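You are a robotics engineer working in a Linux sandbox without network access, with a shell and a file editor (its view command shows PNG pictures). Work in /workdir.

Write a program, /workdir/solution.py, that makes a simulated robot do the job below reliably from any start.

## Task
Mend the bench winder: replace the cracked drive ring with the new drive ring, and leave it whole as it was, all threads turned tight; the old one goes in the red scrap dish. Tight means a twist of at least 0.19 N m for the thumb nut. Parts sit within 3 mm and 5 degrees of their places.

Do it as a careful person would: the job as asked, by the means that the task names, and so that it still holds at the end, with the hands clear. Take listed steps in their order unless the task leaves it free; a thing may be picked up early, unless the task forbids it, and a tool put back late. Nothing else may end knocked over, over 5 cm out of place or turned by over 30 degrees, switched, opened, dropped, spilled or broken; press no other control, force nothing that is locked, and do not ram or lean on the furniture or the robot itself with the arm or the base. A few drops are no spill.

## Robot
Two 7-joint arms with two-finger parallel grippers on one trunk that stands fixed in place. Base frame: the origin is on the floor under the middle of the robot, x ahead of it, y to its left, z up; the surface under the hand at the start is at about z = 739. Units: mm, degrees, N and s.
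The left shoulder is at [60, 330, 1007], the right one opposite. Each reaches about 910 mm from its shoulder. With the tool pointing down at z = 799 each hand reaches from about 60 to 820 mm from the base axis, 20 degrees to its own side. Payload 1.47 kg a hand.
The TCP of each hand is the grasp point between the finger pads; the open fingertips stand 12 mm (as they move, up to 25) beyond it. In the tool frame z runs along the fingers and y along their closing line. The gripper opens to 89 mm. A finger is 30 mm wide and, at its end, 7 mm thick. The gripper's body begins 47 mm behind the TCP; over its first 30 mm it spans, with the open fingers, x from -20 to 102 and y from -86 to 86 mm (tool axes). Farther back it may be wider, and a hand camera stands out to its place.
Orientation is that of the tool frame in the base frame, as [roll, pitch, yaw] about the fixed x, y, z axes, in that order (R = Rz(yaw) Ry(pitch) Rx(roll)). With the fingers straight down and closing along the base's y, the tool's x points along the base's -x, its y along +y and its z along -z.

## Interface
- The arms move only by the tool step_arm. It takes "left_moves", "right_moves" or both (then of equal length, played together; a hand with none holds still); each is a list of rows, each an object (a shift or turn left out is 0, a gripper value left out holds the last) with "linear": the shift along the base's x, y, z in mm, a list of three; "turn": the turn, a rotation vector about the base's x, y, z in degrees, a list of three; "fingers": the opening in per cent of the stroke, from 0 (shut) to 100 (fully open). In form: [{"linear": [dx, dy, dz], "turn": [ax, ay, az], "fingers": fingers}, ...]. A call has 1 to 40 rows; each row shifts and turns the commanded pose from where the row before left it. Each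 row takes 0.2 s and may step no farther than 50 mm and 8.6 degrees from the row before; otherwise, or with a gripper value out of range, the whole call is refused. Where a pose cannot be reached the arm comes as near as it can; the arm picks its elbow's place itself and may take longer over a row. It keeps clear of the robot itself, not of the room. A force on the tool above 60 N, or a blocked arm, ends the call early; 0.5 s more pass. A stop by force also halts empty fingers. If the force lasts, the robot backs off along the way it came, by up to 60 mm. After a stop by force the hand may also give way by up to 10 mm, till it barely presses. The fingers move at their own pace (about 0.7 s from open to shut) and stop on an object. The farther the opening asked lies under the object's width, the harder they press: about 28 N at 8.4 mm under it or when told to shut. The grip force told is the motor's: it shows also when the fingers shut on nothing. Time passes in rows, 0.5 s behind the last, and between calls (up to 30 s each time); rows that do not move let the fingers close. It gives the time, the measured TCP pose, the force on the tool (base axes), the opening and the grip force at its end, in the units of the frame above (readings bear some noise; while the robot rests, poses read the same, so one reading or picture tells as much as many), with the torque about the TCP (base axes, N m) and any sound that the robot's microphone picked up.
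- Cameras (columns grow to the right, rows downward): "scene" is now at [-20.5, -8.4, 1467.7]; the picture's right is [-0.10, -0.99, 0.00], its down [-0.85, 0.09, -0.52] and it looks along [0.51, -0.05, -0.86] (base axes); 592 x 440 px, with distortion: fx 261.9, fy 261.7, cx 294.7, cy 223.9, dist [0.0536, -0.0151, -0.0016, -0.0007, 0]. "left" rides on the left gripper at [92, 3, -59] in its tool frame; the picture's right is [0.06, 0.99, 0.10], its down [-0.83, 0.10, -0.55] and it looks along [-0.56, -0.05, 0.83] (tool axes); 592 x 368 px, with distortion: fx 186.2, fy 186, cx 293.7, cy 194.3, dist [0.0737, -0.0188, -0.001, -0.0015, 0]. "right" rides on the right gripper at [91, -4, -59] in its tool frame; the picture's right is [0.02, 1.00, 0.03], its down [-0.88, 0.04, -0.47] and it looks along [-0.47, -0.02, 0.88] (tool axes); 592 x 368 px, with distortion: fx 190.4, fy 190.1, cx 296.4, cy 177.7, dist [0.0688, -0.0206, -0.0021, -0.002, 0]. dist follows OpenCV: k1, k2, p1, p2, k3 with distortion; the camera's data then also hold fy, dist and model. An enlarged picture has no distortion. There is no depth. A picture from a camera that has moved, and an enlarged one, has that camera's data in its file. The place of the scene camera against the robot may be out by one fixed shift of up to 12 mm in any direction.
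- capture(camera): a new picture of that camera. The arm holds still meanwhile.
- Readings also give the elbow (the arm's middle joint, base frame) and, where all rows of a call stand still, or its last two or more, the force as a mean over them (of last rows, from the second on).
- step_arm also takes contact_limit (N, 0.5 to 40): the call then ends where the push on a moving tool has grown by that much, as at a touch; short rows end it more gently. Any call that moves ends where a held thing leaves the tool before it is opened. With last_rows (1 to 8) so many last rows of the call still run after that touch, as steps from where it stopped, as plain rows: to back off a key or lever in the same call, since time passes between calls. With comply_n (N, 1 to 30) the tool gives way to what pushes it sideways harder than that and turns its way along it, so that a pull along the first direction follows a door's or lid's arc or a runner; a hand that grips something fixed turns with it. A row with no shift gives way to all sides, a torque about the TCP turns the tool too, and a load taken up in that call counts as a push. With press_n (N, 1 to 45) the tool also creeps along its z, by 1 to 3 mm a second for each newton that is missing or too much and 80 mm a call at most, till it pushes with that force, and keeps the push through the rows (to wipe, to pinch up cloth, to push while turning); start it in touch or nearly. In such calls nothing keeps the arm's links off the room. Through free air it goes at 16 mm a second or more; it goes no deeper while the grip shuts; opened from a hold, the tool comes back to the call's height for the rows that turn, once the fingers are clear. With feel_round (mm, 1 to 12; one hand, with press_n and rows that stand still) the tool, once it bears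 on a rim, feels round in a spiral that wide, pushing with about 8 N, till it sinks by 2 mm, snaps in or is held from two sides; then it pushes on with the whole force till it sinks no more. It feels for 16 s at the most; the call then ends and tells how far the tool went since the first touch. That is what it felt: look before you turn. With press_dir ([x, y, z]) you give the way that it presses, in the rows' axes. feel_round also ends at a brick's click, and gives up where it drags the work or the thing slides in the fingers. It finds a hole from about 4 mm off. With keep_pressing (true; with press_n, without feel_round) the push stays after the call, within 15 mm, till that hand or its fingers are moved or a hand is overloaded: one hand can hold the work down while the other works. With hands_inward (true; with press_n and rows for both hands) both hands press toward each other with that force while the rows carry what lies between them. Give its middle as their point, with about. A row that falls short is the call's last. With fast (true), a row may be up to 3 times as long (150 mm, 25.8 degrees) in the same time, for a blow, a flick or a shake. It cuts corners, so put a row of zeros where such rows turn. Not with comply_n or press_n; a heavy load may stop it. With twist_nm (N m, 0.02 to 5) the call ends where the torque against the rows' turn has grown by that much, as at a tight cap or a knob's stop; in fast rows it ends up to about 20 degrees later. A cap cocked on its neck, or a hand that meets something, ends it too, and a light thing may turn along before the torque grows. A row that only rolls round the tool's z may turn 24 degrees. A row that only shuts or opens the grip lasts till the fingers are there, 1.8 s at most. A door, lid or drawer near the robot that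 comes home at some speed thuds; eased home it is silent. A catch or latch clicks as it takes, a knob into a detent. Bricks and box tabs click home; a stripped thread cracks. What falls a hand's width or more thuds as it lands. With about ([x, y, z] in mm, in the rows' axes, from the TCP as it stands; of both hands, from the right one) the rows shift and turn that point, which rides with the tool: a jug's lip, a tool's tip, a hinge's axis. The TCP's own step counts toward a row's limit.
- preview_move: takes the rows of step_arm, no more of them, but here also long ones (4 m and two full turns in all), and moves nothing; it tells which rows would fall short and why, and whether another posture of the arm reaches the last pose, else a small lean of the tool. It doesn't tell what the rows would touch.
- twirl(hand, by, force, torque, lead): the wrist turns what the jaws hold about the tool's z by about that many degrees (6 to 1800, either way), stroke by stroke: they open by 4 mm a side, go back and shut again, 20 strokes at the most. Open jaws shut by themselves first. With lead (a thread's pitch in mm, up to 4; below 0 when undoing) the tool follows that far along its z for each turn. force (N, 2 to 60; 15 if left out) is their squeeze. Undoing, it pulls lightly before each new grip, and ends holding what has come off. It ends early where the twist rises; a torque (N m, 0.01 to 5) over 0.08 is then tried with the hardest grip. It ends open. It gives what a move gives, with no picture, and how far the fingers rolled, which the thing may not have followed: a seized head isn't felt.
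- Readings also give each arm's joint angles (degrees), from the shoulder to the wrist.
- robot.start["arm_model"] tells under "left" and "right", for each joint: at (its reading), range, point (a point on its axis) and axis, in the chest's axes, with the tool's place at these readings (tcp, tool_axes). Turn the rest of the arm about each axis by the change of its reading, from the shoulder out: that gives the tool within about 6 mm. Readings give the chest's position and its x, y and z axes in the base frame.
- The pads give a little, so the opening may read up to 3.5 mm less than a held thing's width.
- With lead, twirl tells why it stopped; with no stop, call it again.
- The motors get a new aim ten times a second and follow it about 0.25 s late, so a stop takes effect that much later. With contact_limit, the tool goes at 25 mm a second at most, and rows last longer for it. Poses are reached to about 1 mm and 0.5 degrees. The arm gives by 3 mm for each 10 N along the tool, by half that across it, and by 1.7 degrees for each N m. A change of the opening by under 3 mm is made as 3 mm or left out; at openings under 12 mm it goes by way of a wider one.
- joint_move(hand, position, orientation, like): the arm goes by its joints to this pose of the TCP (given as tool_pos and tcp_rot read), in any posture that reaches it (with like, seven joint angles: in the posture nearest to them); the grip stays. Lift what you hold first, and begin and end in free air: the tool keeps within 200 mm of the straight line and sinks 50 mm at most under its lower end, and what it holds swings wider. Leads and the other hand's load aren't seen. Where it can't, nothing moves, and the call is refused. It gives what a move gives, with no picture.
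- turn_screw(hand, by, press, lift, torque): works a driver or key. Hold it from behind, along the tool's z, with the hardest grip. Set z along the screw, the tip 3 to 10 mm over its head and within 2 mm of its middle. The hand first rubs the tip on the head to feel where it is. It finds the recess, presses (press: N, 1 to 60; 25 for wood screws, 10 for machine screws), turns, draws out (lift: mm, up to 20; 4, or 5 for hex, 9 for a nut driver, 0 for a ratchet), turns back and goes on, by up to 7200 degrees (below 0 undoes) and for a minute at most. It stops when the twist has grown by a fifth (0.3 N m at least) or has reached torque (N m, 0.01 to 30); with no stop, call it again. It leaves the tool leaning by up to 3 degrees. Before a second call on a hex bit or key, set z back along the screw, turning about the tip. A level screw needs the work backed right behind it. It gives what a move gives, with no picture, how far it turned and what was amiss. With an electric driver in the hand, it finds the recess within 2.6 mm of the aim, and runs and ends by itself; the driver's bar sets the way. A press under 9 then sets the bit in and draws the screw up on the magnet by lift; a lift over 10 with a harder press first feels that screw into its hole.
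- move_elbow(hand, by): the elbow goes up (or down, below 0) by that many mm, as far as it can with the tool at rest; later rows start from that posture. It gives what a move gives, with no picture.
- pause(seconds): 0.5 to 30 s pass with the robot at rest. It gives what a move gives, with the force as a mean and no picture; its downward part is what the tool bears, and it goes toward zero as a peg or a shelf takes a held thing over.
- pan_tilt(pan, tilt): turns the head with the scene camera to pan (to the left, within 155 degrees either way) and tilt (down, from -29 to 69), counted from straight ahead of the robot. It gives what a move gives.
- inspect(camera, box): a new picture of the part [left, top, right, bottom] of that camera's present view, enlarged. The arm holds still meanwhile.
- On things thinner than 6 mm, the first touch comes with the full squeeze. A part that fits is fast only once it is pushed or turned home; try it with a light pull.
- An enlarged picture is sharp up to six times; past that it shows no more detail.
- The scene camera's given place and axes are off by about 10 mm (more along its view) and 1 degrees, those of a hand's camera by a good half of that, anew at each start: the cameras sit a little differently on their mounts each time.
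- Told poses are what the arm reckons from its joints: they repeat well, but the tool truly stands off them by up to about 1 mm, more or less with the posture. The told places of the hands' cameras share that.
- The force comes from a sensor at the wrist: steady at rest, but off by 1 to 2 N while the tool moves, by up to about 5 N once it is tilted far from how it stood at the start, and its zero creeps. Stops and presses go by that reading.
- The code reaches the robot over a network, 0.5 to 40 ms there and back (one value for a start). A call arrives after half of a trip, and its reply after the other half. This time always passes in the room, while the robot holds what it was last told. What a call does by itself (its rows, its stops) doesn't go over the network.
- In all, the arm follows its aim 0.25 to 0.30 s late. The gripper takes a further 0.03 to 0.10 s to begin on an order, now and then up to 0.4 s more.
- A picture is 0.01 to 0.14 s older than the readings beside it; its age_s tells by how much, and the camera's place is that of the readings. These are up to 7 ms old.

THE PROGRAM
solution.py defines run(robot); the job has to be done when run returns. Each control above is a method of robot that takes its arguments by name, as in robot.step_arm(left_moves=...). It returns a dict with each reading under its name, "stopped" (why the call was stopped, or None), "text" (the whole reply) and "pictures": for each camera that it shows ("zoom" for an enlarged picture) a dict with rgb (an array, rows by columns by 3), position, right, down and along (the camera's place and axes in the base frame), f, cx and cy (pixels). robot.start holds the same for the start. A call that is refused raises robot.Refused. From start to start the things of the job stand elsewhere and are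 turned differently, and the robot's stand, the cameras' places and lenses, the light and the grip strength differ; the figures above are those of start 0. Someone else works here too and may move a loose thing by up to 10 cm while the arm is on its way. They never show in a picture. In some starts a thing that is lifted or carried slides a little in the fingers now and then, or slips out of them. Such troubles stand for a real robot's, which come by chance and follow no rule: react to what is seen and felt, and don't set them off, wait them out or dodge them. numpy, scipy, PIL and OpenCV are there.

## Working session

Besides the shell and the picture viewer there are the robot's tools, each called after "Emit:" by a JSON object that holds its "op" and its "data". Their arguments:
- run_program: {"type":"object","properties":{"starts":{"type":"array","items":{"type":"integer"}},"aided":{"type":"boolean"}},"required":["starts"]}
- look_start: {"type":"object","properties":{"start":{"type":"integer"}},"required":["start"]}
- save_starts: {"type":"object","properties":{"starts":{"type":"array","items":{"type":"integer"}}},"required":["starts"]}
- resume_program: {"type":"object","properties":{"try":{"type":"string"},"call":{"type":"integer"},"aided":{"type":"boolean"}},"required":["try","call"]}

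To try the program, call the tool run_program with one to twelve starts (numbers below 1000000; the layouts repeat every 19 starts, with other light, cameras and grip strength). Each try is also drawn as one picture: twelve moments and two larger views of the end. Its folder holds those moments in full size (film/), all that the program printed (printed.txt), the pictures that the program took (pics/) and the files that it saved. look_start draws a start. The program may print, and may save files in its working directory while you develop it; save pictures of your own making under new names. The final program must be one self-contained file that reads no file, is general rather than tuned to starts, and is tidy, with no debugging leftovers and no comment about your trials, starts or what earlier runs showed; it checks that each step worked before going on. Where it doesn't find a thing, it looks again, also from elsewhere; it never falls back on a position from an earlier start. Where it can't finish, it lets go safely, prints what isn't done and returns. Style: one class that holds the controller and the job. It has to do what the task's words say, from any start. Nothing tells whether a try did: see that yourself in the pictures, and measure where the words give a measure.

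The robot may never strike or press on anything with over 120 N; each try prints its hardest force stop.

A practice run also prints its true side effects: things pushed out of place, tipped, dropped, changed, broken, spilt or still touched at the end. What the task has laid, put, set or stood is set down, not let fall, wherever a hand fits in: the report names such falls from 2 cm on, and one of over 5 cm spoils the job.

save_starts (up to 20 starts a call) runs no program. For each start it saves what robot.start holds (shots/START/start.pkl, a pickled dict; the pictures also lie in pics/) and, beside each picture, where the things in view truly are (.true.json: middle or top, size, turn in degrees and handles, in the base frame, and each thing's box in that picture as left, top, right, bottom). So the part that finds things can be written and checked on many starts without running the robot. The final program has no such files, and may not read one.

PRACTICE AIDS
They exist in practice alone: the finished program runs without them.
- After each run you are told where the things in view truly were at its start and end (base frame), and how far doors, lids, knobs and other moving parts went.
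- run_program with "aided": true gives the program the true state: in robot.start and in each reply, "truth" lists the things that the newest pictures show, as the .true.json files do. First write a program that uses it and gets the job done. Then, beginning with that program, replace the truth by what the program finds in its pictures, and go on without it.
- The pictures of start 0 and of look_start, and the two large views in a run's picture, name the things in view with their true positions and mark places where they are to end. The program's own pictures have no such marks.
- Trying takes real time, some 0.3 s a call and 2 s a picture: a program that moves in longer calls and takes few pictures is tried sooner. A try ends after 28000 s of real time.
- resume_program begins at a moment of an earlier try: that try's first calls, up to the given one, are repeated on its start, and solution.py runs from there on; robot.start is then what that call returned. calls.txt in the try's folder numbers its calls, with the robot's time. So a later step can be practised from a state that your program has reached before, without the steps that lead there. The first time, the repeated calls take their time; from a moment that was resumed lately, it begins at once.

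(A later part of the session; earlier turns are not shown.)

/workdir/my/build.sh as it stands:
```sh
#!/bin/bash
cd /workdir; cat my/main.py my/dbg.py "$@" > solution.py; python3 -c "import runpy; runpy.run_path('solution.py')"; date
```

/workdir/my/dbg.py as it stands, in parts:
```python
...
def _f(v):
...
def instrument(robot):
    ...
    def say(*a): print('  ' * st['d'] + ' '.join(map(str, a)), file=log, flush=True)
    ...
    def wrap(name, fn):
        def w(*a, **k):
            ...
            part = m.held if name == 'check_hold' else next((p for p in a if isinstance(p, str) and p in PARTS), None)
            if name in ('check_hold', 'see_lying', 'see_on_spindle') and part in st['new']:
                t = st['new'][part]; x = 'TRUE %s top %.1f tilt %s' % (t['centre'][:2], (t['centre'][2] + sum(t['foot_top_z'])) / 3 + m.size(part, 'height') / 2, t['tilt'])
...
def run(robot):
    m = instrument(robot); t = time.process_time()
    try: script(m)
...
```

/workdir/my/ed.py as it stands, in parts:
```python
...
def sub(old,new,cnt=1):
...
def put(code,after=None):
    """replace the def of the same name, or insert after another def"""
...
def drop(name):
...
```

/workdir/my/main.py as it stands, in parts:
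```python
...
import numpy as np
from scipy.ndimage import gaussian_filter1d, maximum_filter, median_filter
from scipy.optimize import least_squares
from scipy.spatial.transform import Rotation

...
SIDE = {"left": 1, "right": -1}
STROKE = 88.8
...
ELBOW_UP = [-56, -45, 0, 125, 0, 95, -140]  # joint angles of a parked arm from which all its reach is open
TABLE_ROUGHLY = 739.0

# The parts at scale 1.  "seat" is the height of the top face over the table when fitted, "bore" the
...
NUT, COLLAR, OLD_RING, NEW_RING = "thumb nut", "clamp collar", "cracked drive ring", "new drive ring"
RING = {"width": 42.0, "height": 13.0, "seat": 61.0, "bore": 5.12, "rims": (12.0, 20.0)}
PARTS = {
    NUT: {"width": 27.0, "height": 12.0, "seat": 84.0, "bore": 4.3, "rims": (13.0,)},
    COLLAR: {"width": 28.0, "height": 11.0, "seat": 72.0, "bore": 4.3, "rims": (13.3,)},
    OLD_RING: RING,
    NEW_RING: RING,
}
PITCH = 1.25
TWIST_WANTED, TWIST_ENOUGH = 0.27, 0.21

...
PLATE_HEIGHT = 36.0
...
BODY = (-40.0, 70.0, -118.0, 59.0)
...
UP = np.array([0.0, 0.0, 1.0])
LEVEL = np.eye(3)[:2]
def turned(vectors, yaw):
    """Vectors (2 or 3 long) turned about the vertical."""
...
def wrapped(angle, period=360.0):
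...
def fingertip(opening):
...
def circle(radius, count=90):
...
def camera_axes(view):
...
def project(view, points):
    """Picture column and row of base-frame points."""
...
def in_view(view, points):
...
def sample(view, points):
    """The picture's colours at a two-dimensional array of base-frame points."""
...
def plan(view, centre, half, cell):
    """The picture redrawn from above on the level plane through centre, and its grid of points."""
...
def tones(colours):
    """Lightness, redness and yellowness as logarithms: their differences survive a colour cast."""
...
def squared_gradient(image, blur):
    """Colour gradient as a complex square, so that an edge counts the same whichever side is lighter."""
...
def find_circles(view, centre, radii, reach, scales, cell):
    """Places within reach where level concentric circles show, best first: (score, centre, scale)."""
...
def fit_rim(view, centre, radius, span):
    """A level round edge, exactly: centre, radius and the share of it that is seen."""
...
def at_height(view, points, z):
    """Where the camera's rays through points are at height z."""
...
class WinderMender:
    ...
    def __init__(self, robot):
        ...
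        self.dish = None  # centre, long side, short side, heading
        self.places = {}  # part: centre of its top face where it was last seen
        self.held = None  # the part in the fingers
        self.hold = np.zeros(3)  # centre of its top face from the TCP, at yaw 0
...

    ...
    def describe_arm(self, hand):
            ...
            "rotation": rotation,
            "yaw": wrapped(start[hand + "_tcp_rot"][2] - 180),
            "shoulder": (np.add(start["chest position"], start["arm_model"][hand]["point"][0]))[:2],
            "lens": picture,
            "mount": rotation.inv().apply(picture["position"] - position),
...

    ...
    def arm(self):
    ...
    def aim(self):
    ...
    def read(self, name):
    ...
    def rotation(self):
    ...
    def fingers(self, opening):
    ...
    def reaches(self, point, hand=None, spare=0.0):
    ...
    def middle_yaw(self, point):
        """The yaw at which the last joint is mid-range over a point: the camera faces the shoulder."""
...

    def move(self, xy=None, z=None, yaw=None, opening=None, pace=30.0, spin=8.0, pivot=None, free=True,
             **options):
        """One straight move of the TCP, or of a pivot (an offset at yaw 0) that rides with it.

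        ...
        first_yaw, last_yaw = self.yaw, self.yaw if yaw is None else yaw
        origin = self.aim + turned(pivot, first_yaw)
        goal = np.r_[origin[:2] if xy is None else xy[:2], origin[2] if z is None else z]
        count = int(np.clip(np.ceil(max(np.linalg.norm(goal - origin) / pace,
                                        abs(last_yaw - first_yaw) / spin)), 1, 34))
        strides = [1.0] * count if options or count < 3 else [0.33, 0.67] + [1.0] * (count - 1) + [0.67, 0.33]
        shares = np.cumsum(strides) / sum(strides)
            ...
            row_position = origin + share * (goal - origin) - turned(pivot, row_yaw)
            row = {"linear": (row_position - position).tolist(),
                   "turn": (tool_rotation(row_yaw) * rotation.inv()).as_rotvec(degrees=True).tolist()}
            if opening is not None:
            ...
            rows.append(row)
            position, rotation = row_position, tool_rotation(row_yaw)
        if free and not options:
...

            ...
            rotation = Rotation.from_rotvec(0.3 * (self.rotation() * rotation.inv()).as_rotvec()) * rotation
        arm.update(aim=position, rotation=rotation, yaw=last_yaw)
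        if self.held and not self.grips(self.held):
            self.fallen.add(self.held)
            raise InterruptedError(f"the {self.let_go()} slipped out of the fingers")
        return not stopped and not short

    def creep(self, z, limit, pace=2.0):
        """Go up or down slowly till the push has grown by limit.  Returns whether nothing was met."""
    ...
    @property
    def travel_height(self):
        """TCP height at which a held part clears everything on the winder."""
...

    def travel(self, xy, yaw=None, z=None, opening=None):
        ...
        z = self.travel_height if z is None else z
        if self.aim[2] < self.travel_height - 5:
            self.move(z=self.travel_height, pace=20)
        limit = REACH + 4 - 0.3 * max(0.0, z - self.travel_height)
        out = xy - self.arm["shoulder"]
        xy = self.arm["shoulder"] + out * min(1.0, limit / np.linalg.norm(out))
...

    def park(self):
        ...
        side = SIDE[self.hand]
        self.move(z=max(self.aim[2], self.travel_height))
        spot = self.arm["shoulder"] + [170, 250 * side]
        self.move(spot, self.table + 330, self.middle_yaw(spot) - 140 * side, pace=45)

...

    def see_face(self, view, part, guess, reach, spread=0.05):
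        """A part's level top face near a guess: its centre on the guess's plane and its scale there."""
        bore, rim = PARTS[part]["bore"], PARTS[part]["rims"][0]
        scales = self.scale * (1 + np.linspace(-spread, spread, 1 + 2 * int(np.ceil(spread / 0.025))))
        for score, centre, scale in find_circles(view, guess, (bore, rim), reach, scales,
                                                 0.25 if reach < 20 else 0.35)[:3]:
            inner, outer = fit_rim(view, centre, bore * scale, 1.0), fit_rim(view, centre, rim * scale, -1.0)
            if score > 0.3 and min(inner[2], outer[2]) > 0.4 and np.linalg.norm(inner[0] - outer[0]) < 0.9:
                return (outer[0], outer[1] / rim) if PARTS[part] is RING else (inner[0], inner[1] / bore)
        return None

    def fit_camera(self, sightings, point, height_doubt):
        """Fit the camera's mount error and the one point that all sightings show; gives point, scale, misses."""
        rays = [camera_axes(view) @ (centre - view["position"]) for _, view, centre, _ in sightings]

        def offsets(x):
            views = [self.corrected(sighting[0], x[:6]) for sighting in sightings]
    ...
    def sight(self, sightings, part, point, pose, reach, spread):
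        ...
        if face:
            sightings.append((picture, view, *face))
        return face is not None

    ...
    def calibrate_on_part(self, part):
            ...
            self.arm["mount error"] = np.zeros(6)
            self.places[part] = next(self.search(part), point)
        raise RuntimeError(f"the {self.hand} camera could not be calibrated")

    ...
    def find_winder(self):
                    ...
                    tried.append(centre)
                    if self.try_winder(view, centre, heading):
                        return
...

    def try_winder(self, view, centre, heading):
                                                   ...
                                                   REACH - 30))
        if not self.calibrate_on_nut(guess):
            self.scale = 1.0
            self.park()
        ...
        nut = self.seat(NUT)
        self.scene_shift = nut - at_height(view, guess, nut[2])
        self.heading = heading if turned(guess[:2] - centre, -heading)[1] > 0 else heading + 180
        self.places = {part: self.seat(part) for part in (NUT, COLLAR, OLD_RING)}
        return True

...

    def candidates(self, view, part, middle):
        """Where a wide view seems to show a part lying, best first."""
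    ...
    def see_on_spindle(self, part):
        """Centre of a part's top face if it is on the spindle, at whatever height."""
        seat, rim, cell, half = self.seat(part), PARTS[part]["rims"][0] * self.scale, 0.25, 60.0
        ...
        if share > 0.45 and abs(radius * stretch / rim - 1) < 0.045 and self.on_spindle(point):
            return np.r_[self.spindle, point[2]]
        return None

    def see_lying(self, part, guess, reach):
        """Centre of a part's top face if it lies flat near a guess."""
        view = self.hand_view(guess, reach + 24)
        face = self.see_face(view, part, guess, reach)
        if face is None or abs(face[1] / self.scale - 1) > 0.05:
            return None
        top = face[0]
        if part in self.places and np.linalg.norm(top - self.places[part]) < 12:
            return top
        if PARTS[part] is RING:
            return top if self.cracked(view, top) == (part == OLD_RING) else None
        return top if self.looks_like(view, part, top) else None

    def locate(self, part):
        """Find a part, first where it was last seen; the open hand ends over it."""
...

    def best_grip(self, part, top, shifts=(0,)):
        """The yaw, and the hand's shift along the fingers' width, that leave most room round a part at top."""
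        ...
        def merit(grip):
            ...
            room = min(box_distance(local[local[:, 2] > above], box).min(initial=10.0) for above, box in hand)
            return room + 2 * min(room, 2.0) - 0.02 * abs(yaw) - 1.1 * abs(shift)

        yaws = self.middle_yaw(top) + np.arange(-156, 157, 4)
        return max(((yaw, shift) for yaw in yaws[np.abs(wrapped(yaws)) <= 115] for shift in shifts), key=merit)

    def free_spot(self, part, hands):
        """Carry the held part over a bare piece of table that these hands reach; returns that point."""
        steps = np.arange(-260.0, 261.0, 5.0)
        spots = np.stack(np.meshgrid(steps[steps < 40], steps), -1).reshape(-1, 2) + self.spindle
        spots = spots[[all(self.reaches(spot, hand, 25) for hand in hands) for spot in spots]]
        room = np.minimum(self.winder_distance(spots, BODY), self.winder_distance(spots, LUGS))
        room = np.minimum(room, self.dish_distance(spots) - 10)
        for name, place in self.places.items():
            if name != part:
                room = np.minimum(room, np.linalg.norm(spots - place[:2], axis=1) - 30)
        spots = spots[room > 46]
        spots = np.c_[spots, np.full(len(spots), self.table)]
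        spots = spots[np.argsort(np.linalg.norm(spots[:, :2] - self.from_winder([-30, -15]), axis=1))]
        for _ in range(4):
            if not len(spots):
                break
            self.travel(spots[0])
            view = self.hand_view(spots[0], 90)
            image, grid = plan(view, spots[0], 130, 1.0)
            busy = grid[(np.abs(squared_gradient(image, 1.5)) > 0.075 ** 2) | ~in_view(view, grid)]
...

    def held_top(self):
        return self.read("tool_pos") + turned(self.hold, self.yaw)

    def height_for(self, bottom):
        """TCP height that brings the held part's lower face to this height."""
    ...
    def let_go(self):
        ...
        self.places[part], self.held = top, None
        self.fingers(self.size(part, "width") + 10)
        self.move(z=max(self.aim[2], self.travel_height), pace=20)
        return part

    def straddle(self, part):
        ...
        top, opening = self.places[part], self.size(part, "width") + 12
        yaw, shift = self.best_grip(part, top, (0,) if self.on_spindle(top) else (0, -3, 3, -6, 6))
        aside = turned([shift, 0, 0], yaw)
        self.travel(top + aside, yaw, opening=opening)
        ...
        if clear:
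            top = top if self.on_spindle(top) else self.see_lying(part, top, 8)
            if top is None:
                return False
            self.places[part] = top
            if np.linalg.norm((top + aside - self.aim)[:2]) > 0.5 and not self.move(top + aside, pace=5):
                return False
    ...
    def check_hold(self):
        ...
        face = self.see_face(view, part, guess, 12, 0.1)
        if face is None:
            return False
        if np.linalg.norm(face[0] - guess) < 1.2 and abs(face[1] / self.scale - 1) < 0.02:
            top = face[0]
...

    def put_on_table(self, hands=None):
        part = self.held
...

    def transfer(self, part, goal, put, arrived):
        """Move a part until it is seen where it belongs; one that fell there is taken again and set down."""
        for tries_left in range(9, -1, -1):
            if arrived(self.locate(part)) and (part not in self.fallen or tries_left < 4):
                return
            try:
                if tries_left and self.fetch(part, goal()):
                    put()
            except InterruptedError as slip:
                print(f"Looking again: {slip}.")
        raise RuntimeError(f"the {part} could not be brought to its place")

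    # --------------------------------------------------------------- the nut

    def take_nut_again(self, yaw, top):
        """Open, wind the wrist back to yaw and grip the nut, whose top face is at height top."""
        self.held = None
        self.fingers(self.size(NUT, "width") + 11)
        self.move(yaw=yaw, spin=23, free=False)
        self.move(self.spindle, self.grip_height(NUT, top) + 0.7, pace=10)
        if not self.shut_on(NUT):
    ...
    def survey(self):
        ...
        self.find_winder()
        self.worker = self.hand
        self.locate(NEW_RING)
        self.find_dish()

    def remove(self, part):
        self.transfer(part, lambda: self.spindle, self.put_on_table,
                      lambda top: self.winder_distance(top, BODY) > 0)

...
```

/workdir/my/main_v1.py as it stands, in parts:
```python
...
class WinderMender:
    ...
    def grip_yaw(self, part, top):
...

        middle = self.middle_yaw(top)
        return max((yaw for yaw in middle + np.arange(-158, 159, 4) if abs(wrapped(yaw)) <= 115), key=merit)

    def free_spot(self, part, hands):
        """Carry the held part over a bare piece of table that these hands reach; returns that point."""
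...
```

View /workdir/my/a.png

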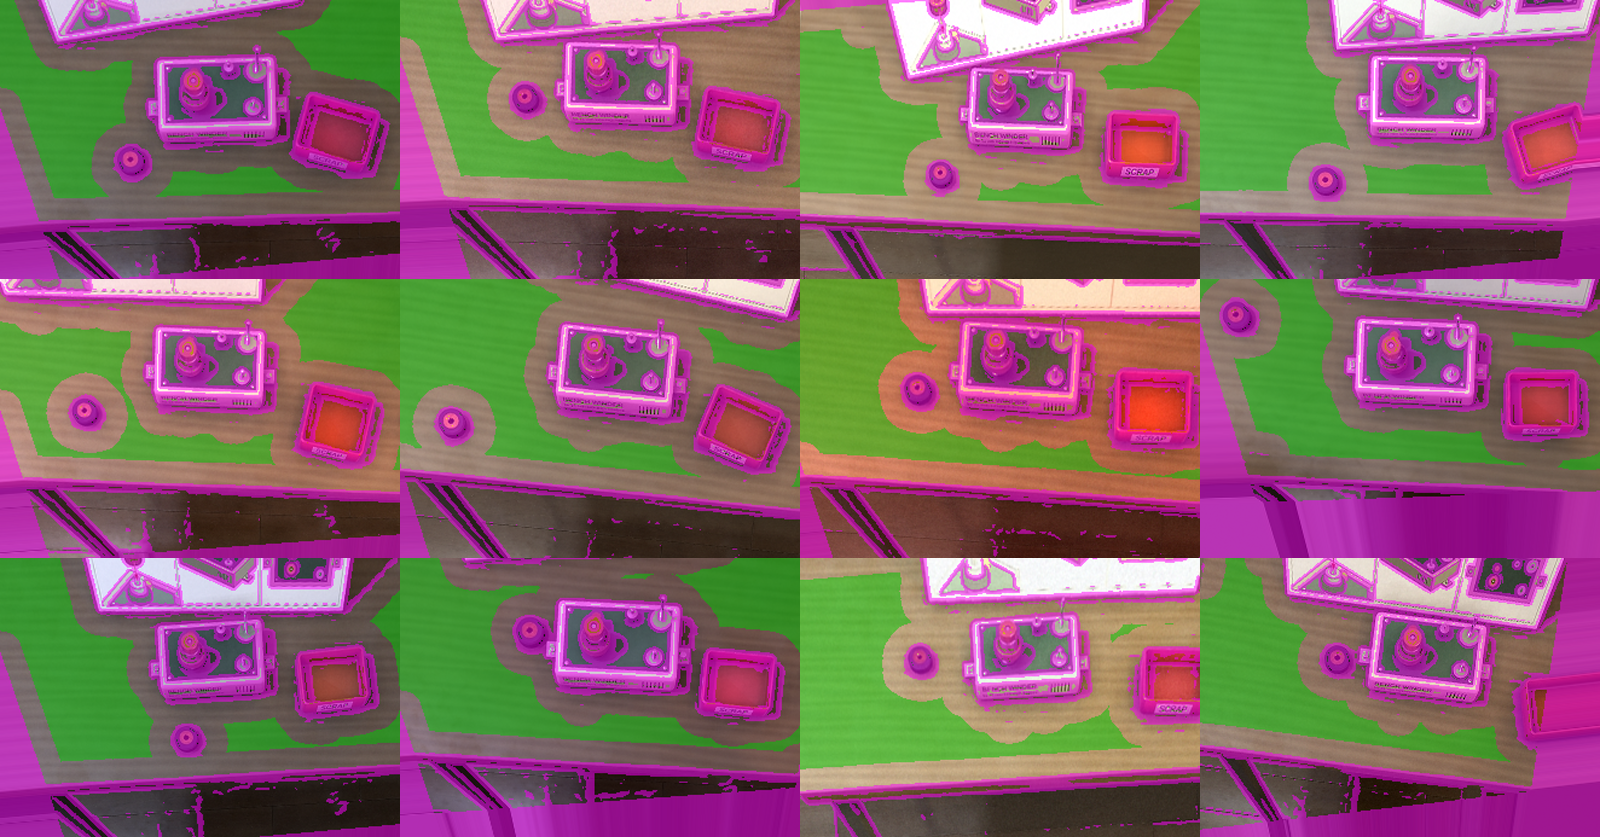

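```bash
cd /workdir && cp my/main.py my/main_v2.py && cat > /tmp/e2.py <<'E'
import sys; sys.path.insert(0,'/workdir/my')
from ed import *
sub("from scipy.ndimage import gaussian_filter1d, maximum_filter, median_filter\nfrom scipy.optimize import least_squares\n",
    "from scipy.ndimage import gaussian_filter1d, map_coordinates, maximum_filter, median_filter\nfrom scipy.optimize import least_squares, minimize\nfrom scipy.spatial import cKDTree\n")
sub("PITCH = 1.25\n","LEAD_IN = 5.1  # radius of the chamfered hole in the undersides of nut and collar\nPITCH = 1.25\n")
sub("TABLE_ROUGHLY = 739.0\n","LEANS = (-20.0, 58.0)  # how far the hand may lean to and from its camera's side close over the table\nTABLE_ROUGHLY = 739.0\n")
put('''
def tool_rotation(yaw, lean):
    return attitude(yaw, lean) * Rotation.from_euler("xyz", [180, 0, 180], degrees=True)
''')
put('''
def attitude(yaw, lean):
    """The hand's turn from pointing down at yaw 0; a lean about the closing line raises its camera."""
    return Rotation.from_euler("yz", [lean, yaw], degrees=True)
''',after='wrapped')
put('''
def edge_field(image, blur=0.8):
    square = squared_gradient(image, blur)
    return square / (np.abs(square) + (0.028 / blur) ** 2)
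''')
put('''
def mouth_radius(view, centre, scale):
    """Radius at scale 1 at which a level face ends toward its hole, be it in a sharp edge or a chamfer."""
    radii = np.arange(6.4, 3.4, -0.05)
    points = centre + (circle(scale) @ LEVEL)[:, None] * radii[None, :, None]
    strip = np.log(sample(view, points) @ [0.3, 0.59, 0.11] + 10)
    differs = np.abs(strip - np.median(strip[:, :12], 1)[:, None]) > 0.1
    differs[:, -1] = True
    return float(np.median(radii[differs.argmax(1)]))


def levelled(view, centre, normal):
    """The view in axes turned about centre so that normal points up, and that turn."""
    turn = Rotation.align_vectors([UP], [normal])[0]
    right, down, along = turn.apply(camera_axes(view))
    return dict(view, position=centre + turn.apply(view["position"] - centre),
                right=right, down=down, along=along), turn


def facing(view, centre, normal):
    """Cosine of the angle at which a view meets a face."""
    way = view["position"] - centre
    return way @ normal / np.linalg.norm(way)


def disc_score(views, fields, centre, normal, radii, height):
    """How well the circles on both faces of a disc lie along edges, in the views that see them."""
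    across = np.cross(normal, [0.8, 0.48, -0.36])
    across /= np.linalg.norm(across)
    spokes = circle(1.0, 60) @ [across, np.cross(normal, across)]
    scores, weights = [], []
    for view, field in zip(views, fields):
        cosine = facing(view, centre, normal)
        points = centre + np.sign(cosine) * height / 2 * normal + radii[:, None, None] * spokes
        u, v = project(view, points)
        next_u, next_v = project(view, points + 0.1 * np.cross(normal, spokes))
        edges = map_coordinates(field, [v - 0.5, u - 0.5], order=1)
        scores.append(-(edges * np.exp(-2j * np.arctan2(next_u - u, next_v - v))).real.mean())
        weights.append(cosine ** 2 + 1e-6)
    return np.average(scores, weights=weights)


def find_disc(views, guess, radii, height):
    """The best pose of a disc that lies anyhow near a guess: score, centre and a face's normal."""
    normals = [attitude(yaw, tilt).apply(UP) for tilt in np.linspace(0, 90, 8)
               for yaw in np.linspace(0, 360, 1 + int(27 * np.sin(np.radians(tilt))), endpoint=False)]
    coarse, fine = ([edge_field(np.float32(view["rgb"]), blur) for view in views] for blur in (3.0, 1.2))
    poses = []
    for view in views:
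        faces = []
        for normal in (normal for normal in normals if facing(view, guess, normal) > 0.4):
            level, turn = levelled(view, guess, normal)
            for score, point, scale in find_circles(level, guess, radii, 28, (0.9, 0.96, 1.03, 1.1), 0.8)[:2]:
                faces.append((score, (guess + turn.inv().apply(point - guess) - view["position"]) / scale, normal))
        for _, ray, normal in sorted(faces, key=lambda face: -face[0])[:8]:
            centres = view["position"] + np.linspace(0.92, 1.08, 33)[:, None] * ray - height / 2 * normal
            scores = [disc_score(views, coarse, centre, normal, radii, height) for centre in centres]
            poses.append((max(scores), np.r_[centres[np.argmax(scores)], 15 * normal]))

    def refined(x):
        for fields, step in ((coarse, 1.2), (fine, 0.4)):
            fit = minimize(lambda x: -disc_score(views, fields, x[:3], x[3:] / np.linalg.norm(x[3:]), radii, height),
                           x, method="Nelder-Mead",
                           options={"initial_simplex": x + step * np.eye(7, 6), "maxfev": 250})
            x = fit.x
        return -fit.fun, x[:3], x[3:] / np.linalg.norm(x[3:])

    poses = [refined(x) for _, x in sorted(poses, key=lambda pose: -pose[0])[:4]]
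    return max(poses, key=lambda pose: pose[0], default=(0.0, guess, UP))
''',after='fit_rim')
sub('''        self.places = {}  # part: centre of its top face where it was last seen
''','''        self.bench = None  # a scene view from before the work, and the point in its middle
        self.clutter = None  # level points that are not bare table
        self.places = {}  # part: the point half its height over its middle, where it was last seen
        self.normals = {part: UP for part in PARTS}  # part: the way that its top face looks
''')
sub('''            "yaw": wrapped(start[hand + "_tcp_rot"][2] - 180),
''','''            "yaw": wrapped(start[hand + "_tcp_rot"][2] - 180),
            "lean": 0.0,
''')
sub('''    def move(self, xy=None, z=None, yaw=None, opening=None, pace=30.0, spin=8.0, pivot=None, free=True,
             **options):''','''    def move(self, xy=None, z=None, yaw=None, opening=None, lean=None, pace=30.0, spin=8.0, pivot=None,
             free=True, **options):''')
sub('''        origin = self.aim + turned(pivot, first_yaw)
''','''        first_lean, last_lean = arm["lean"], arm["lean"] if lean is None else lean
        origin = self.aim + turned(pivot, first_yaw)
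''')
sub('''        count = int(np.clip(np.ceil(max(np.linalg.norm(goal - origin) / pace,
                                        abs(last_yaw - first_yaw) / spin)), 1, 34))
''','''        turn = np.hypot(last_yaw - first_yaw, last_lean - first_lean)
        count = int(np.clip(np.ceil(max(np.linalg.norm(goal - origin) / pace, turn / spin)), 1, 34))
''')
sub('''            row = {"linear": (row_position - position).tolist(),
                   "turn": (tool_rotation(row_yaw) * rotation.inv())''','''            row_rotation = tool_rotation(row_yaw, first_lean + share * (last_lean - first_lean))
            row = {"linear": (row_position - position).tolist(),
                   "turn": (row_rotation * rotation.inv())''')
sub("position, rotation = row_position, tool_rotation(row_yaw)","position, rotation = row_position, row_rotation")
sub("arm.update(aim=position, rotation=rotation, yaw=last_yaw)","arm.update(aim=position, rotation=rotation, yaw=last_yaw, lean=last_lean)")
put('''
    def rise(self):
        """Go up clear of the work, and point down there."""
        if self.aim[2] < self.travel_height - 5:
            self.move(z=self.travel_height, pace=20)
        if self.arm["lean"]:
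            self.move(lean=0.0)
''',after='travel_height')
sub('''        if self.aim[2] < self.travel_height - 5:
            self.move(z=self.travel_height, pace=20)
        limit =''','''        self.rise()
        limit =''')
sub('''        self.move(z=max(self.aim[2], self.travel_height))
''','''        self.rise()
''')
put('''
    def see_face(self, view, part, guess, reach, spread=0.05):
        """A part's level face near a guess: centre and scale on the guess's plane, and whether it is the top."""
        bore, rim = PARTS[part]["bore"], PARTS[part]["rims"][0]
        scales = self.scale * (1 + np.linspace(-spread, spread, 1 + 2 * int(np.ceil(spread / 0.025))))
        for score, centre, scale in find_circles(view, guess, (bore, rim), reach, scales,
                                                 0.25 if reach < 20 else 0.35)[:3]:
            inner, outer = fit_rim(view, centre, bore * scale, 1.0), fit_rim(view, centre, rim * scale, -1.0)
            if score < 0.3 or outer[2] < 0.4:
                continue
            if PARTS[part] is not RING and abs(mouth_radius(view, outer[0], outer[1] / rim) - LEAD_IN - 0.1) < 0.35:
                return outer[0], outer[1] / rim, False
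            if inner[2] > 0.4 and np.linalg.norm(inner[0] - outer[0]) < 0.9:
                return (outer[0], outer[1] / rim, True) if PARTS[part] is RING else (inner[0], inner[1] / bore, True)
        return None
''')
sub("sightings.append((picture, view, *face))","sightings.append((picture, view, *face[:2]))")
sub('''            self.places[part] = next(self.search(part), point)
''','''            self.places[part] = next((guess for view, middle in self.views_round(point)
                                      for guess in self.candidates(view, part, middle)), point)
''')
sub('''        if not self.calibrate_on_nut(guess):
''','''        middle = np.r_[guess[:2], self.table]
        bench = self.scene_view(middle, 330)
        if not self.calibrate_on_nut(guess):
''')
sub("        self.scene_shift = nut - at_height(view, guess, nut[2])\n","""        self.scene_shift = nut - at_height(view, guess, nut[2])
        self.bench = dict(bench, position=bench["position"] + self.scene_shift), middle
""")
put('''
    def map_bench(self):
        """Note all that is not the bare table round the winder."""
        view, cell = self.bench[0], 2.0
        image, grid = plan(view, np.r_[self.spindle, self.table], 380, cell)
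        smooth = (np.abs(squared_gradient(image, 1.2)) < 0.07 ** 2) & in_view(view, grid)
        disc = cv2.getStructuringElement(cv2.MORPH_ELLIPSE, (17, 17))
        patches = cv2.connectedComponents(cv2.erode(np.uint8(smooth), disc, borderValue=0))[1]
        beside = patches[(np.abs(self.winder_distance(grid, BODY) - 45) < 20) & (patches > 0)
                         & (grid[..., 0] < self.spindle[0])]
        bare = np.isin(patches, np.flatnonzero(np.bincount(beside) > 0.1 * len(beside)))
        self.clutter = grid[cv2.dilate(np.uint8(bare), disc) == 0][:, :2]

    def room(self, points, but):
        """Level distance from points to the table's edge or to the nearest thing on it, save one part."""
        edges = np.vstack([self.clutter, self.obstacles(but)[:, :2]])
        return np.minimum(cKDTree(edges).query(points)[0], self.dish_distance(points))

    def spots(self, hands, spare):
        """A grid of points beside and before the winder that these hands reach."""
        steps = np.arange(-280.0, 281.0, 5.0)
        spots = np.stack(np.meshgrid(steps[steps < 20], steps), -1).reshape(-1, 2) + self.spindle
        return spots[[all(self.reaches(spot, hand, spare) for hand in hands) for spot in spots]]
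''',after='try_winder')
put('''
    def free_spot(self, part, hands):
        """Carry the held part over a bare piece of table that these hands reach; returns that point."""
        spots, need = self.spots(hands, 25), self.size(part, "width") / 2 + 12
        for _ in range(5):
            room = self.room(spots, part)
            if not (room > need).any():
                break
            merit = 3 * np.minimum(room, need + 22) - np.linalg.norm(spots - self.from_winder([-10, 40]), axis=1)
            spot = np.r_[spots[np.where(room > need, merit, -np.inf).argmax()], self.table]
            self.travel(spot)
            view = self.hand_view(spot, 70)
            image, grid = plan(view, spot, need + 10, 1.0)
            busy = grid[np.abs(squared_gradient(image, 1.5)) > 0.075 ** 2]
            if (np.linalg.norm(busy - spot, axis=1) < need).sum() < 12:
                return spot
            self.clutter = np.vstack([self.clutter, busy[:, :2]])
        raise RuntimeError(f"no free place was found for the {part}")
''')
put('''
    def turning_spot(self, part):
        """A point of the table and a yaw at which the hand has room to lean both ways, or None."""
        spots = self.spots([self.hand], 70)
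        out = spots - self.arm["shoulder"]
        distance = np.linalg.norm(out, axis=1)
        choices = []
        for turn in (0, -30, 30):
            way = turned(out / distance[:, None], turn)
            ahead = spots + np.array([-30, 0, 40, 80, 120])[:, None, None] * way
            behind = spots - np.array([50, 100, 150, 200])[:, None, None] * way
            room = np.min([self.room(ahead, part).min(0), self.winder_distance(behind, BODY).min(0) - 60,
                           self.dish_distance(behind).min(0) - 60], 0)
            merit = (np.minimum(room, 55) - 0.1 * abs(turn) - 0.2 * np.maximum(400 - distance, 0)
                     - 0.02 * np.linalg.norm(spots - self.spindle, axis=1))
            choices += [(merit[i], i, turn) for i in np.flatnonzero(room > 35)]
        if not choices:
            return None
        _, i, turn = max(choices)
        return np.r_[spots[i], self.table], self.middle_yaw(spots[i]) + turn
''',after='free_spot')
drop('search')
put('''
    def changes(self, part):
        """Places where the bench differs from its first picture and no other part is known to be."""
        before, middle = self.bench
        self.park()
        now, half = self.scene_view(middle, 330), self.size(part, "height") / 2
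        (first, grid), (second, _) = (plan(view, np.r_[self.spindle, self.table], 380, 1.5) for view in (before, now))
        change = np.subtract(*(tones(cv2.GaussianBlur(image, (0, 0), 1.5)) for image in (second, first)))
        change = np.linalg.norm(change - np.median(change, (0, 1)), axis=2) > 0.25
        change &= in_view(before, grid) & in_view(now, grid)
        known = [(name, place) for name, place in self.places.items() if name != part]
        for name, place in known + [(name, self.seat(name)) for name in (NUT, COLLAR, OLD_RING)]:
            for centre in (place, place - self.size(name, "height") * UP):
                radius = np.linalg.norm(at_height(now, grid, centre[2]) - centre, axis=2)
                change &= radius > self.size(name, "width") / 2 + 2
        share = cv2.GaussianBlur(np.float32(change), (0, 0), 6)
        guesses = []
        for point in grid[(share == maximum_filter(share, 21)) & (share > 0.2)]:
            raised = at_height(now, point, self.table + PLATE_HEIGHT * self.scale + half)
            on_winder = self.winder_distance(raised, BODY) < 0
            guesses.append((raised if on_winder else at_height(now, point, self.table + half)) + half * UP)
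        return sorted(guesses, key=lambda guess: np.linalg.norm(guess - self.places[part]))[:6]
''',after='candidates')
put('''
    def see_lying(self, part, guess, reach):
        """Place and normal of a part if it lies flat near a guess, on either face."""
        view = self.hand_view(guess, reach + 24)
        face = self.see_face(view, part, guess, reach)
        if face is None or abs(face[1] / self.scale - 1) > 0.05:
            return None
        top, _, upright = face
        expected = part in self.places and np.linalg.norm(top - self.places[part]) < 6
        if expected or (self.cracked(view, top) == (part == OLD_RING) if PARTS[part] is RING
                        else self.looks_like(view, part, top)):
            return top, UP if upright else -UP
        return None
''')
put('''
    def look_down(self, part, guess):
        """Go over a guess; place and normal of the part if it is level there."""
        yaw, _ = self.best_grip(part, guess)
        for turn in (0, 40):
            self.travel(guess, yaw + turn * np.sign(self.middle_yaw(guess) - yaw),
                        opening=self.size(part, "width") + 12)
            found = self.see_on_spindle(part) if self.on_spindle(guess) else self.see_lying(part, guess, 18)
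            if found:
                return found
        return None

    def look_all_round(self, part, guess):
        """Look at a guess from four sides; place and normal of the part, however it lies there."""
        shape, half = PARTS[part], self.size(part, "height") / 2
        views = []
        for yaw in self.middle_yaw(guess) + SIDE[self.hand] * np.array([-135, -45, 45, 135]):
            stand = guess + turned([-70, 0, 0], yaw)
            stand[0] = min(stand[0], max(guess[0], self.spindle[0] + 30))
            self.travel(stand, yaw, opening=STROKE)
            views.append(self.hand_view(guess, 55))
        radii = self.scale * np.array([shape["bore"], *shape["rims"]])
        score, centre, normal = find_disc(views, guess, radii, 2 * half)
        place = centre + half * UP
        others = [np.linalg.norm(place - other) for name, other in self.places.items() if name != part]
        if score < 0.4 or min(others) < 8 or centre[2] < self.table + half - 3:
            return None
        if normal[2] < 0:
            normal = -normal
        view = max(views, key=lambda view: facing(view, centre, normal))
        face = centre + half * normal
        view, _ = levelled(view, face, normal)
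        seen = self.see_face(view, part, face, 3)
        return place, -normal if seen and not seen[2] else normal

    def leads(self, part):
        """Where and how to look for a part, the likeliest first."""
        last = self.places.get(part)
        if last is not None:
            if self.askew(part):
                yield self.look_all_round, last
            yield self.look_down, last
            if np.linalg.norm(last[:2] - self.spindle) < 25:
                yield self.look_down, self.seat(part)
        near = self.from_winder([0, 160]) if last is None else last
        for count, (view, middle) in enumerate(self.views_round(near)):
            for guess in self.candidates(view, part, middle):
                yield self.look_down, guess
            if count == 0 and last is not None:
                for guess in self.changes(part):
                    yield self.look_down, guess
                    yield self.look_all_round, guess
                yield self.look_all_round, last

    def locate(self, part):
        """Find a part, first where it was last seen; returns its place."""
        for look, guess in self.leads(part):
            found = look(part, guess)
            if found:
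                self.places[part], self.normals[part] = found
                return self.places[part]
        raise RuntimeError(f"the {part} was not found")

    def askew(self, part):
        return abs(self.normals[part][2]) < 0.995
'''.replace("    def locate(","    def locate2("),after='see_lying')
drop('locate'); sub('def locate2(','def locate(')
sub('''        """Centre of a part's top face if it is on the spindle, at whatever height."""''','''        """Place and normal of a part if it is on the spindle, at whatever height."""''')
sub("            return np.r_[self.spindle, point[2]]\n","            return np.r_[self.spindle, point[2]], UP\n")
sub('''    def best_grip(self, part, top, shifts=(0,)):''','''    def best_grip(self, part, top, shifts=(0,), yaws=range(-112, 113, 4)):''')
sub('''        yaws = self.middle_yaw(top) + np.arange(-156, 157, 4)
        return max(((yaw, shift) for yaw in yaws[np.abs(wrapped(yaws)) <= 115] for shift in shifts), key=merit)
''','''        middle = self.middle_yaw(top)
        turns = wrapped(np.array(yaws) - middle)
        return max(((middle + turn, shift) for turn in turns[np.abs(turns) < 157] for shift in shifts), key=merit)
''')
sub("- 0.02 * abs(yaw) - 1.1","- 0.02 * abs(wrapped(yaw)) - 1.1")
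put('''
    def held_top(self):
        return self.read("tool_pos") + attitude(self.yaw, self.arm["lean"]).apply(self.hold)
''')
sub('''        self.fingers(self.size(part, "width") + 10)
        self.move(z=max(self.aim[2], self.travel_height), pace=20)
''','''        self.fingers(self.size(part, "width") + 10)
        self.rise()
''')
sub('''        yaw, shift = self.best_grip(part, top, (0,) if self.on_spindle(top) else (0, -3, 3, -6, 6))
''','''        shifts = (0,) if self.on_spindle(top) else (0, -3, 3, -6, 6, -9, 9)
        if self.askew(part):
            downhill = np.degrees(np.arctan2(*self.normals[part][1::-1]))
            yaw, shift = self.best_grip(part, top, shifts, (downhill, downhill + 180))
        else:
            yaw, shift = self.best_grip(part, top, shifts)
''')
sub('''            top = top if self.on_spindle(top) else self.see_lying(part, top, 8)
            if top is None:
                return False
            self.places[part] = top
''','''            if not self.on_spindle(top) and not self.askew(part):
                found = self.see_lying(part, top, 8)
                if not found:
                    return False
                top = self.places[part] = found[0]
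''')
sub('''        if face is None:
            return False
        if np.linalg.norm(face[0] - guess) < 1.2''','''        if face is None or not face[2]:
            return False
        if np.linalg.norm(face[0] - guess) < 1.2''')
sub('''            self.move(z=self.travel_height, pace=20)
            return False
        self.let_go()''','''            self.rise()
            return False
        self.let_go()''')
put('''
    def lean_and_lay(self, lean):
        """Lean the hand, lower the held part till it touches the table, and let it settle."""
        self.move(z=self.table + 70, pace=20)
        self.move(lean=lean)
        self.creep(self.table + 15, 3.0)
        self.let_go()

    def lay_flat(self, part):
        """Take a part that stands on edge or leans, and tip it onto a face on the open table."""
        place, normal = self.turning_spot(part), self.normals[part] * np.sign(self.normals[part][2])
        if not self.pick(part):
            return
        across, _, up = turned(normal, -self.yaw)
        tilt = wrapped(np.degrees(np.arctan2(-across, up)) - 35, 180) + 35
        self.normals[part] = UP
        if place is None or abs(tilt) < 20:
            return self.put_on_table()
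        self.travel(*place)
        self.lean_and_lay(float(np.clip(tilt, *LEANS)))

    def stand_on_edge(self, part):
        """First half of turning over a part that lies upside down.  Returns whether there is room for it."""
        place, top = self.turning_spot(part), self.places[part]
        if place is None:
            return False
        spot, yaw = place
        if np.linalg.norm((top - spot)[:2]) > 8:
            if self.pick(part) and not self.set_down(spot):
                self.put_on_table()
            return True
        width, half = self.size(part, "width"), self.size(part, "height") / 2
        self.hold = (1 - fingertip(width)) * UP
        grip = top - half * UP - attitude(yaw, LEANS[0]).apply(self.hold)
        self.travel(grip, yaw, opening=width + 12)
        self.move(lean=LEANS[0])
        if not self.creep(grip[2], 3.0, 4.0):
            self.move(z=self.aim[2] + 1, free=False)
        if self.aim[2] < grip[2] + 4 and self.shut_on(part):
            self.held = part
            self.lean_and_lay(LEANS[1])
            self.normals[part] = attitude(yaw, -89).apply(UP)
        else:
            self.fingers(width + 12)
        return True
''',after='put_on_table')
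put('''
    def transfer(self, part, goal, put, arrived):
        """Move a part until it is seen where it belongs; one that fell there is taken again and set down."""
        for tries_left in range(14, -1, -1):
            place = self.locate(part)
            if arrived(place) and (part not in self.fallen or tries_left < 9):
                return
            try:
                if not tries_left:
                    break
                if self.askew(part):
                    self.lay_flat(part)
                elif self.normals[part][2] < 0 and tries_left > 3 and self.stand_on_edge(part):
                    continue
                elif self.fetch(part, goal()):
                    put()
            except InterruptedError as slip:
                print(f"Looking again: {slip}.")
        raise RuntimeError(f"the {part} could not be brought to its place")
''')
sub("            self.fallen.add(self.held)\n","            self.fallen.add(self.held)\n            self.normals[self.held] = UP\n")
sub('''        self.worker = self.hand
''','''        self.worker = self.hand
        self.map_bench()
''')
sub('''lambda top: self.winder_distance(top, BODY) > 0)''','''lambda top: self.winder_distance(top, BODY) > 0 and not self.askew(part))''')
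E
python3 /tmp/e2.py && sed -i 's/grip_yaw hand_room use/use rise askew room spots look_down/' my/dbg.py && sed -i "s/if name in ('check_hold', 'see_lying', 'see_on_spindle')/if name in ('check_hold', 'see_lying', 'see_on_spindle', 'look_all_round')/" my/dbg.py && cat >> my/dbg.py <<'E'
_find_disc = find_disc
def find_disc(*a):
    t = time.process_time(); r = _find_disc(*a)
    _M[0].say('DISC', _f(r), 'cpu %.1f' % (time.process_time() - t)); return r
_M = []
E
sed -i 's/    m = instrument(robot); t = /    m = instrument(robot); _M.append(m); t = /' my/dbg.py
cat > my/expF.py <<'E'

def script(m):
    m.survey()
    m.remove(NUT); m.remove(COLLAR)
    def true(p):
        t = m.st['T'][p]; print(round(m.reading['time_s']), p, m.places[p].round(1), m.normals[p].round(2), 'TRUE', t['centre'], t['tilt'])
    for part in (COLLAR, NUT):
        try:
            for _ in range(3):
                m.locate(part); true(part)
                if m.askew(part): m.lay_flat(part); break
                m.stand_on_edge(part)
        except InterruptedError as e: print(e)
        m.locate(part); true(part)
    m.withdraw()
E
my/build.sh my/expF.py
```

```text
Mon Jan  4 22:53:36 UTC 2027
```

Emit:
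{"op": "run_program", "data": {"starts": [1,15,9], "aided": true}}

```text
start 1: the program crashed; ended at 231 s after 141 calls; force stops 0; side effects: bw collar is still touched; picture: runs/016_start1/film.png
truly, at the start (base frame, mm): new drive ring middle [499.0, 251.0, 744.0], turned 43.0 degrees; clamp collar middle [503.0, 124.0, 803.0], turned -91.0 degrees; thumb nut middle [503.0, 124.0, 814.0], turned -91.0 degrees; cracked drive ring middle [503.0, 124.0, 791.0], turned -91.0 degrees; red scrap dish top [454.0, -91.0, 742.0], turned -100.0 degrees; scrap dish middle [454.0, -91.0, 753.0], turned -100.0 degrees; leaflet middle [722.0, 87.0, 881.0], turned -84.0 degrees; bust section middle [508.0, -304.0, 757.0], turned -105.0 degrees
truly, at the end (base frame, mm): new drive ring middle [499.0, 251.0, 744.0], turned 43.0 degrees; clamp collar middle [408.0, 159.0, 848.0], turned -91.0 degrees; thumb nut middle [434.0, 219.0, 744.0], turned 78.0 degrees; cracked drive ring middle [503.0, 124.0, 791.0], turned -91.0 degrees; red scrap dish top [454.0, -91.0, 742.0], turned -100.0 degrees; scrap dish middle [454.0, -91.0, 753.0], turned -100.0 degrees; leaflet middle [722.0, 87.0, 881.0], turned -84.0 degrees; hip section middle [400.0, -403.0, 762.0], turned -54.0 degrees; cast iron foot middle [499.0, -569.0, 753.0], turned -96.0 degrees
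219 clamp collar [408.5 159.  748.7] [0. 0. 1.] TRUE [409.0, 159.0, 743.0] 0
Traceback (most recent call last):
  File "solution.py", line 1434, in run
    try: script(m)
         ~~~~~~^^^
  File "solution.py", line 1455, in script
    m.stand_on_edge(part)
    ~~~~~~~~~~~~~~~^^^^^^
  File "solution.py", line 1410, in w
    try: r = fn(*a, **k)
             ~~^^^^^^^^^
  File "solution.py", line 1137, in stand_on_edge
    if self.pick(part) and not self.set_down(spot):
                               ~~~~~~~~~~~~~^^^^^^
  File "solution.py", line 1410, in w
    try: r = fn(*a, **k)
             ~~^^^^^^^^^
  File "solution.py", line 1093, in set_down
    if not self.travel(spot[:2] - turned(self.hold, yaw)[:2], yaw):
           ~~~~~~~~~~~^^^^^^^^^^^^^^^^^^^^^^^^^^^^^^^^^^^^^^^^^^^^
  File "solution.py", line 458, in travel
    return self.move(xy, z, self.easy_yaw(xy) if yaw is None else yaw, opening, pace=25 if self.held else 40)
           ~~~~~~~~~^^^^^^^^^^^^^^^^^^^^^^^^^^^^^^^^^^^^^^^^^^^^^^^^^^^^^^^^^^^^^^^^^^^^^^^^^^^^^^^^^^^^^^^^^
  File "solution.py", line 411, in move
    stopped = self.step(rows, **options)
  File "solution.py", line 360, in step
    self.reading = self.robot.step_arm(**{self.hand + "_moves": rows}, **options)
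                   ~~~~~~~~~~~~~~~~~~~^^^^^^^^^^^^^^^^^^^^^^^^^^^^^^^^^^^^^^^^^^^
  File "solution.py", line 1393, in call
    r = getattr(robot, name)(**k)
Refused: row 3 steps farther than a row can; nothing moved

start 15: the program ran to its end; ended at 553 s after 281 calls; force stops 0; side effects: none; picture: runs/016_start15/film.png
truly, at the start (base frame, mm): new drive ring middle [720.0, 201.0, 741.0], turned -160.0 degrees; clamp collar middle [695.0, 53.0, 796.0], turned -87.0 degrees; thumb nut middle [695.0, 53.0, 807.0], turned -87.0 degrees; cracked drive ring middle [695.0, 53.0, 785.0], turned -87.0 degrees; red scrap dish top [669.0, -214.0, 739.0], turned -92.0 degrees; scrap dish middle [669.0, -214.0, 749.0], turned -92.0 degrees; bust section middle [614.0, -372.0, 754.0], turned -93.0 degrees
truly, at the end (base frame, mm): new drive ring middle [720.0, 201.0, 741.0], turned -160.0 degrees; clamp collar middle [703.0, 282.0, 740.0], turned -151.0 degrees; thumb nut middle [615.0, 308.0, 740.0], turned 145.0 degrees; cracked drive ring middle [695.0, 53.0, 785.0], turned -87.0 degrees; red scrap dish top [669.0, -214.0, 739.0], turned -92.0 degrees
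248 clamp collar [606.2 108.4 744.7] [0. 0. 1.] TRUE [606.0, 108.0, 740.0] 0
273 clamp collar [690.4 283.5 744.7] [0. 0. 1.] TRUE [690.0, 284.0, 740.0] 0
322 clamp collar [715.3 287.3 752.6] [-1.    0.07 -0.  ] TRUE [716.0, 287.0, 748.0] 90
407 clamp collar [703.3 281.9 744.4] [-0.01 -0.03  1.  ] TRUE [703.0, 282.0, 740.0] 180
422 thumb nut [650.4 152.4 745.6] [0. 0. 1.] TRUE [650.0, 152.0, 740.0] 0
446 thumb nut [600.4 303.6 745.6] [0. 0. 1.] TRUE [600.0, 304.0, 740.0] 0
495 thumb nut [622.5 317.1 753.3] [-0.86 -0.51  0.01] TRUE [623.0, 317.0, 747.0] 90
548 thumb nut [615.5 308.  745.6] [0. 0. 1.] TRUE [615.0, 308.0, 740.0] 0

start 9: the program crashed; ended at 60 s after 36 calls; force stops 0; side effects: none; picture: runs/016_start9/film.png
truly, at the start (base frame, mm): new drive ring middle [364.0, 333.0, 754.0], turned -141.0 degrees; clamp collar middle [353.0, 90.0, 816.0], turned -89.0 degrees; thumb nut middle [353.0, 90.0, 828.0], turned -89.0 degrees; cracked drive ring middle [353.0, 90.0, 804.0], turned -89.0 degrees; red scrap dish top [320.0, -169.0, 751.0], turned -89.0 degrees; leaflet middle [610.0, 80.0, 873.0], turned -79.0 degrees; scrap dish middle [320.0, -169.0, 760.0], turned -89.0 degrees; waist section middle [479.0, -311.0, 770.0], turned -139.0 degrees; bust section middle [354.0, -343.0, 765.0], turned -121.0 degrees
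truly, at the end (base frame, mm): new drive ring middle [364.0, 333.0, 754.0], turned -141.0 degrees; clamp collar middle [353.0, 90.0, 816.0], turned -89.0 degrees; thumb nut middle [353.0, 90.0, 828.0], turned -89.0 degrees; cracked drive ring middle [353.0, 90.0, 804.0], turned -89.0 degrees; red scrap dish top [320.0, -169.0, 751.0], turned -89.0 degrees; hip section middle [342.0, -525.0, 768.0], turned -104.0 degrees; leaflet middle [610.0, 80.0, 873.0], turned -79.0 degrees; shoulder section middle [418.0, -442.0, 775.0], turned -99.0 degrees; cast iron foot middle [479.0, -596.0, 763.0], turned -105.0 degrees; bust section middle [354.0, -343.0, 765.0], turned -121.0 degrees
Traceback (most recent call last):
  File "solution.py", line 1434, in run
    try: script(m)
         ~~~~~~^^^
  File "solution.py", line 1446, in script
    m.survey()
    ~~~~~~~~^^
  File "solution.py", line 1410, in w
    try: r = fn(*a, **k)
             ~~^^^^^^^^^
  File "solution.py", line 1316, in survey
    self.locate(NEW_RING)
    ~~~~~~~~~~~^^^^^^^^^^
  File "solution.py", line 1410, in w
    try: r = fn(*a, **k)
             ~~^^^^^^^^^
  File "solution.py", line 912, in locate
    found = look(part, guess)
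  File "solution.py", line 1410, in w
    try: r = fn(*a, **k)
             ~~^^^^^^^^^
  File "solution.py", line 860, in look_down
    self.travel(guess, yaw + turn * np.sign(self.middle_yaw(guess) - yaw),
    ~~~~~~~~~~~^^^^^^^^^^^^^^^^^^^^^^^^^^^^^^^^^^^^^^^^^^^^^^^^^^^^^^^^^^^
  File "solution.py", line 458, in travel
    return self.move(xy, z, self.easy_yaw(xy) if yaw is None else yaw, opening, pace=25 if self.held else 40)
           ~~~~~~~~~^^^^^^^^^^^^^^^^^^^^^^^^^^^^^^^^^^^^^^^^^^^^^^^^^^^^^^^^^^^^^^^^^^^^^^^^^^^^^^^^^^^^^^^^^
  File "solution.py", line 411, in move
    stopped = self.step(rows, **options)
  File "solution.py", line 360, in step
    self.reading = self.robot.step_arm(**{self.hand + "_moves": rows}, **options)
                   ~~~~~~~~~~~~~~~~~~~^^^^^^^^^^^^^^^^^^^^^^^^^^^^^^^^^^^^^^^^^^^
  File "solution.py", line 1393, in call
    r = getattr(robot, name)(**k)
Refused: row 3 steps farther than a row can; nothing moved
```

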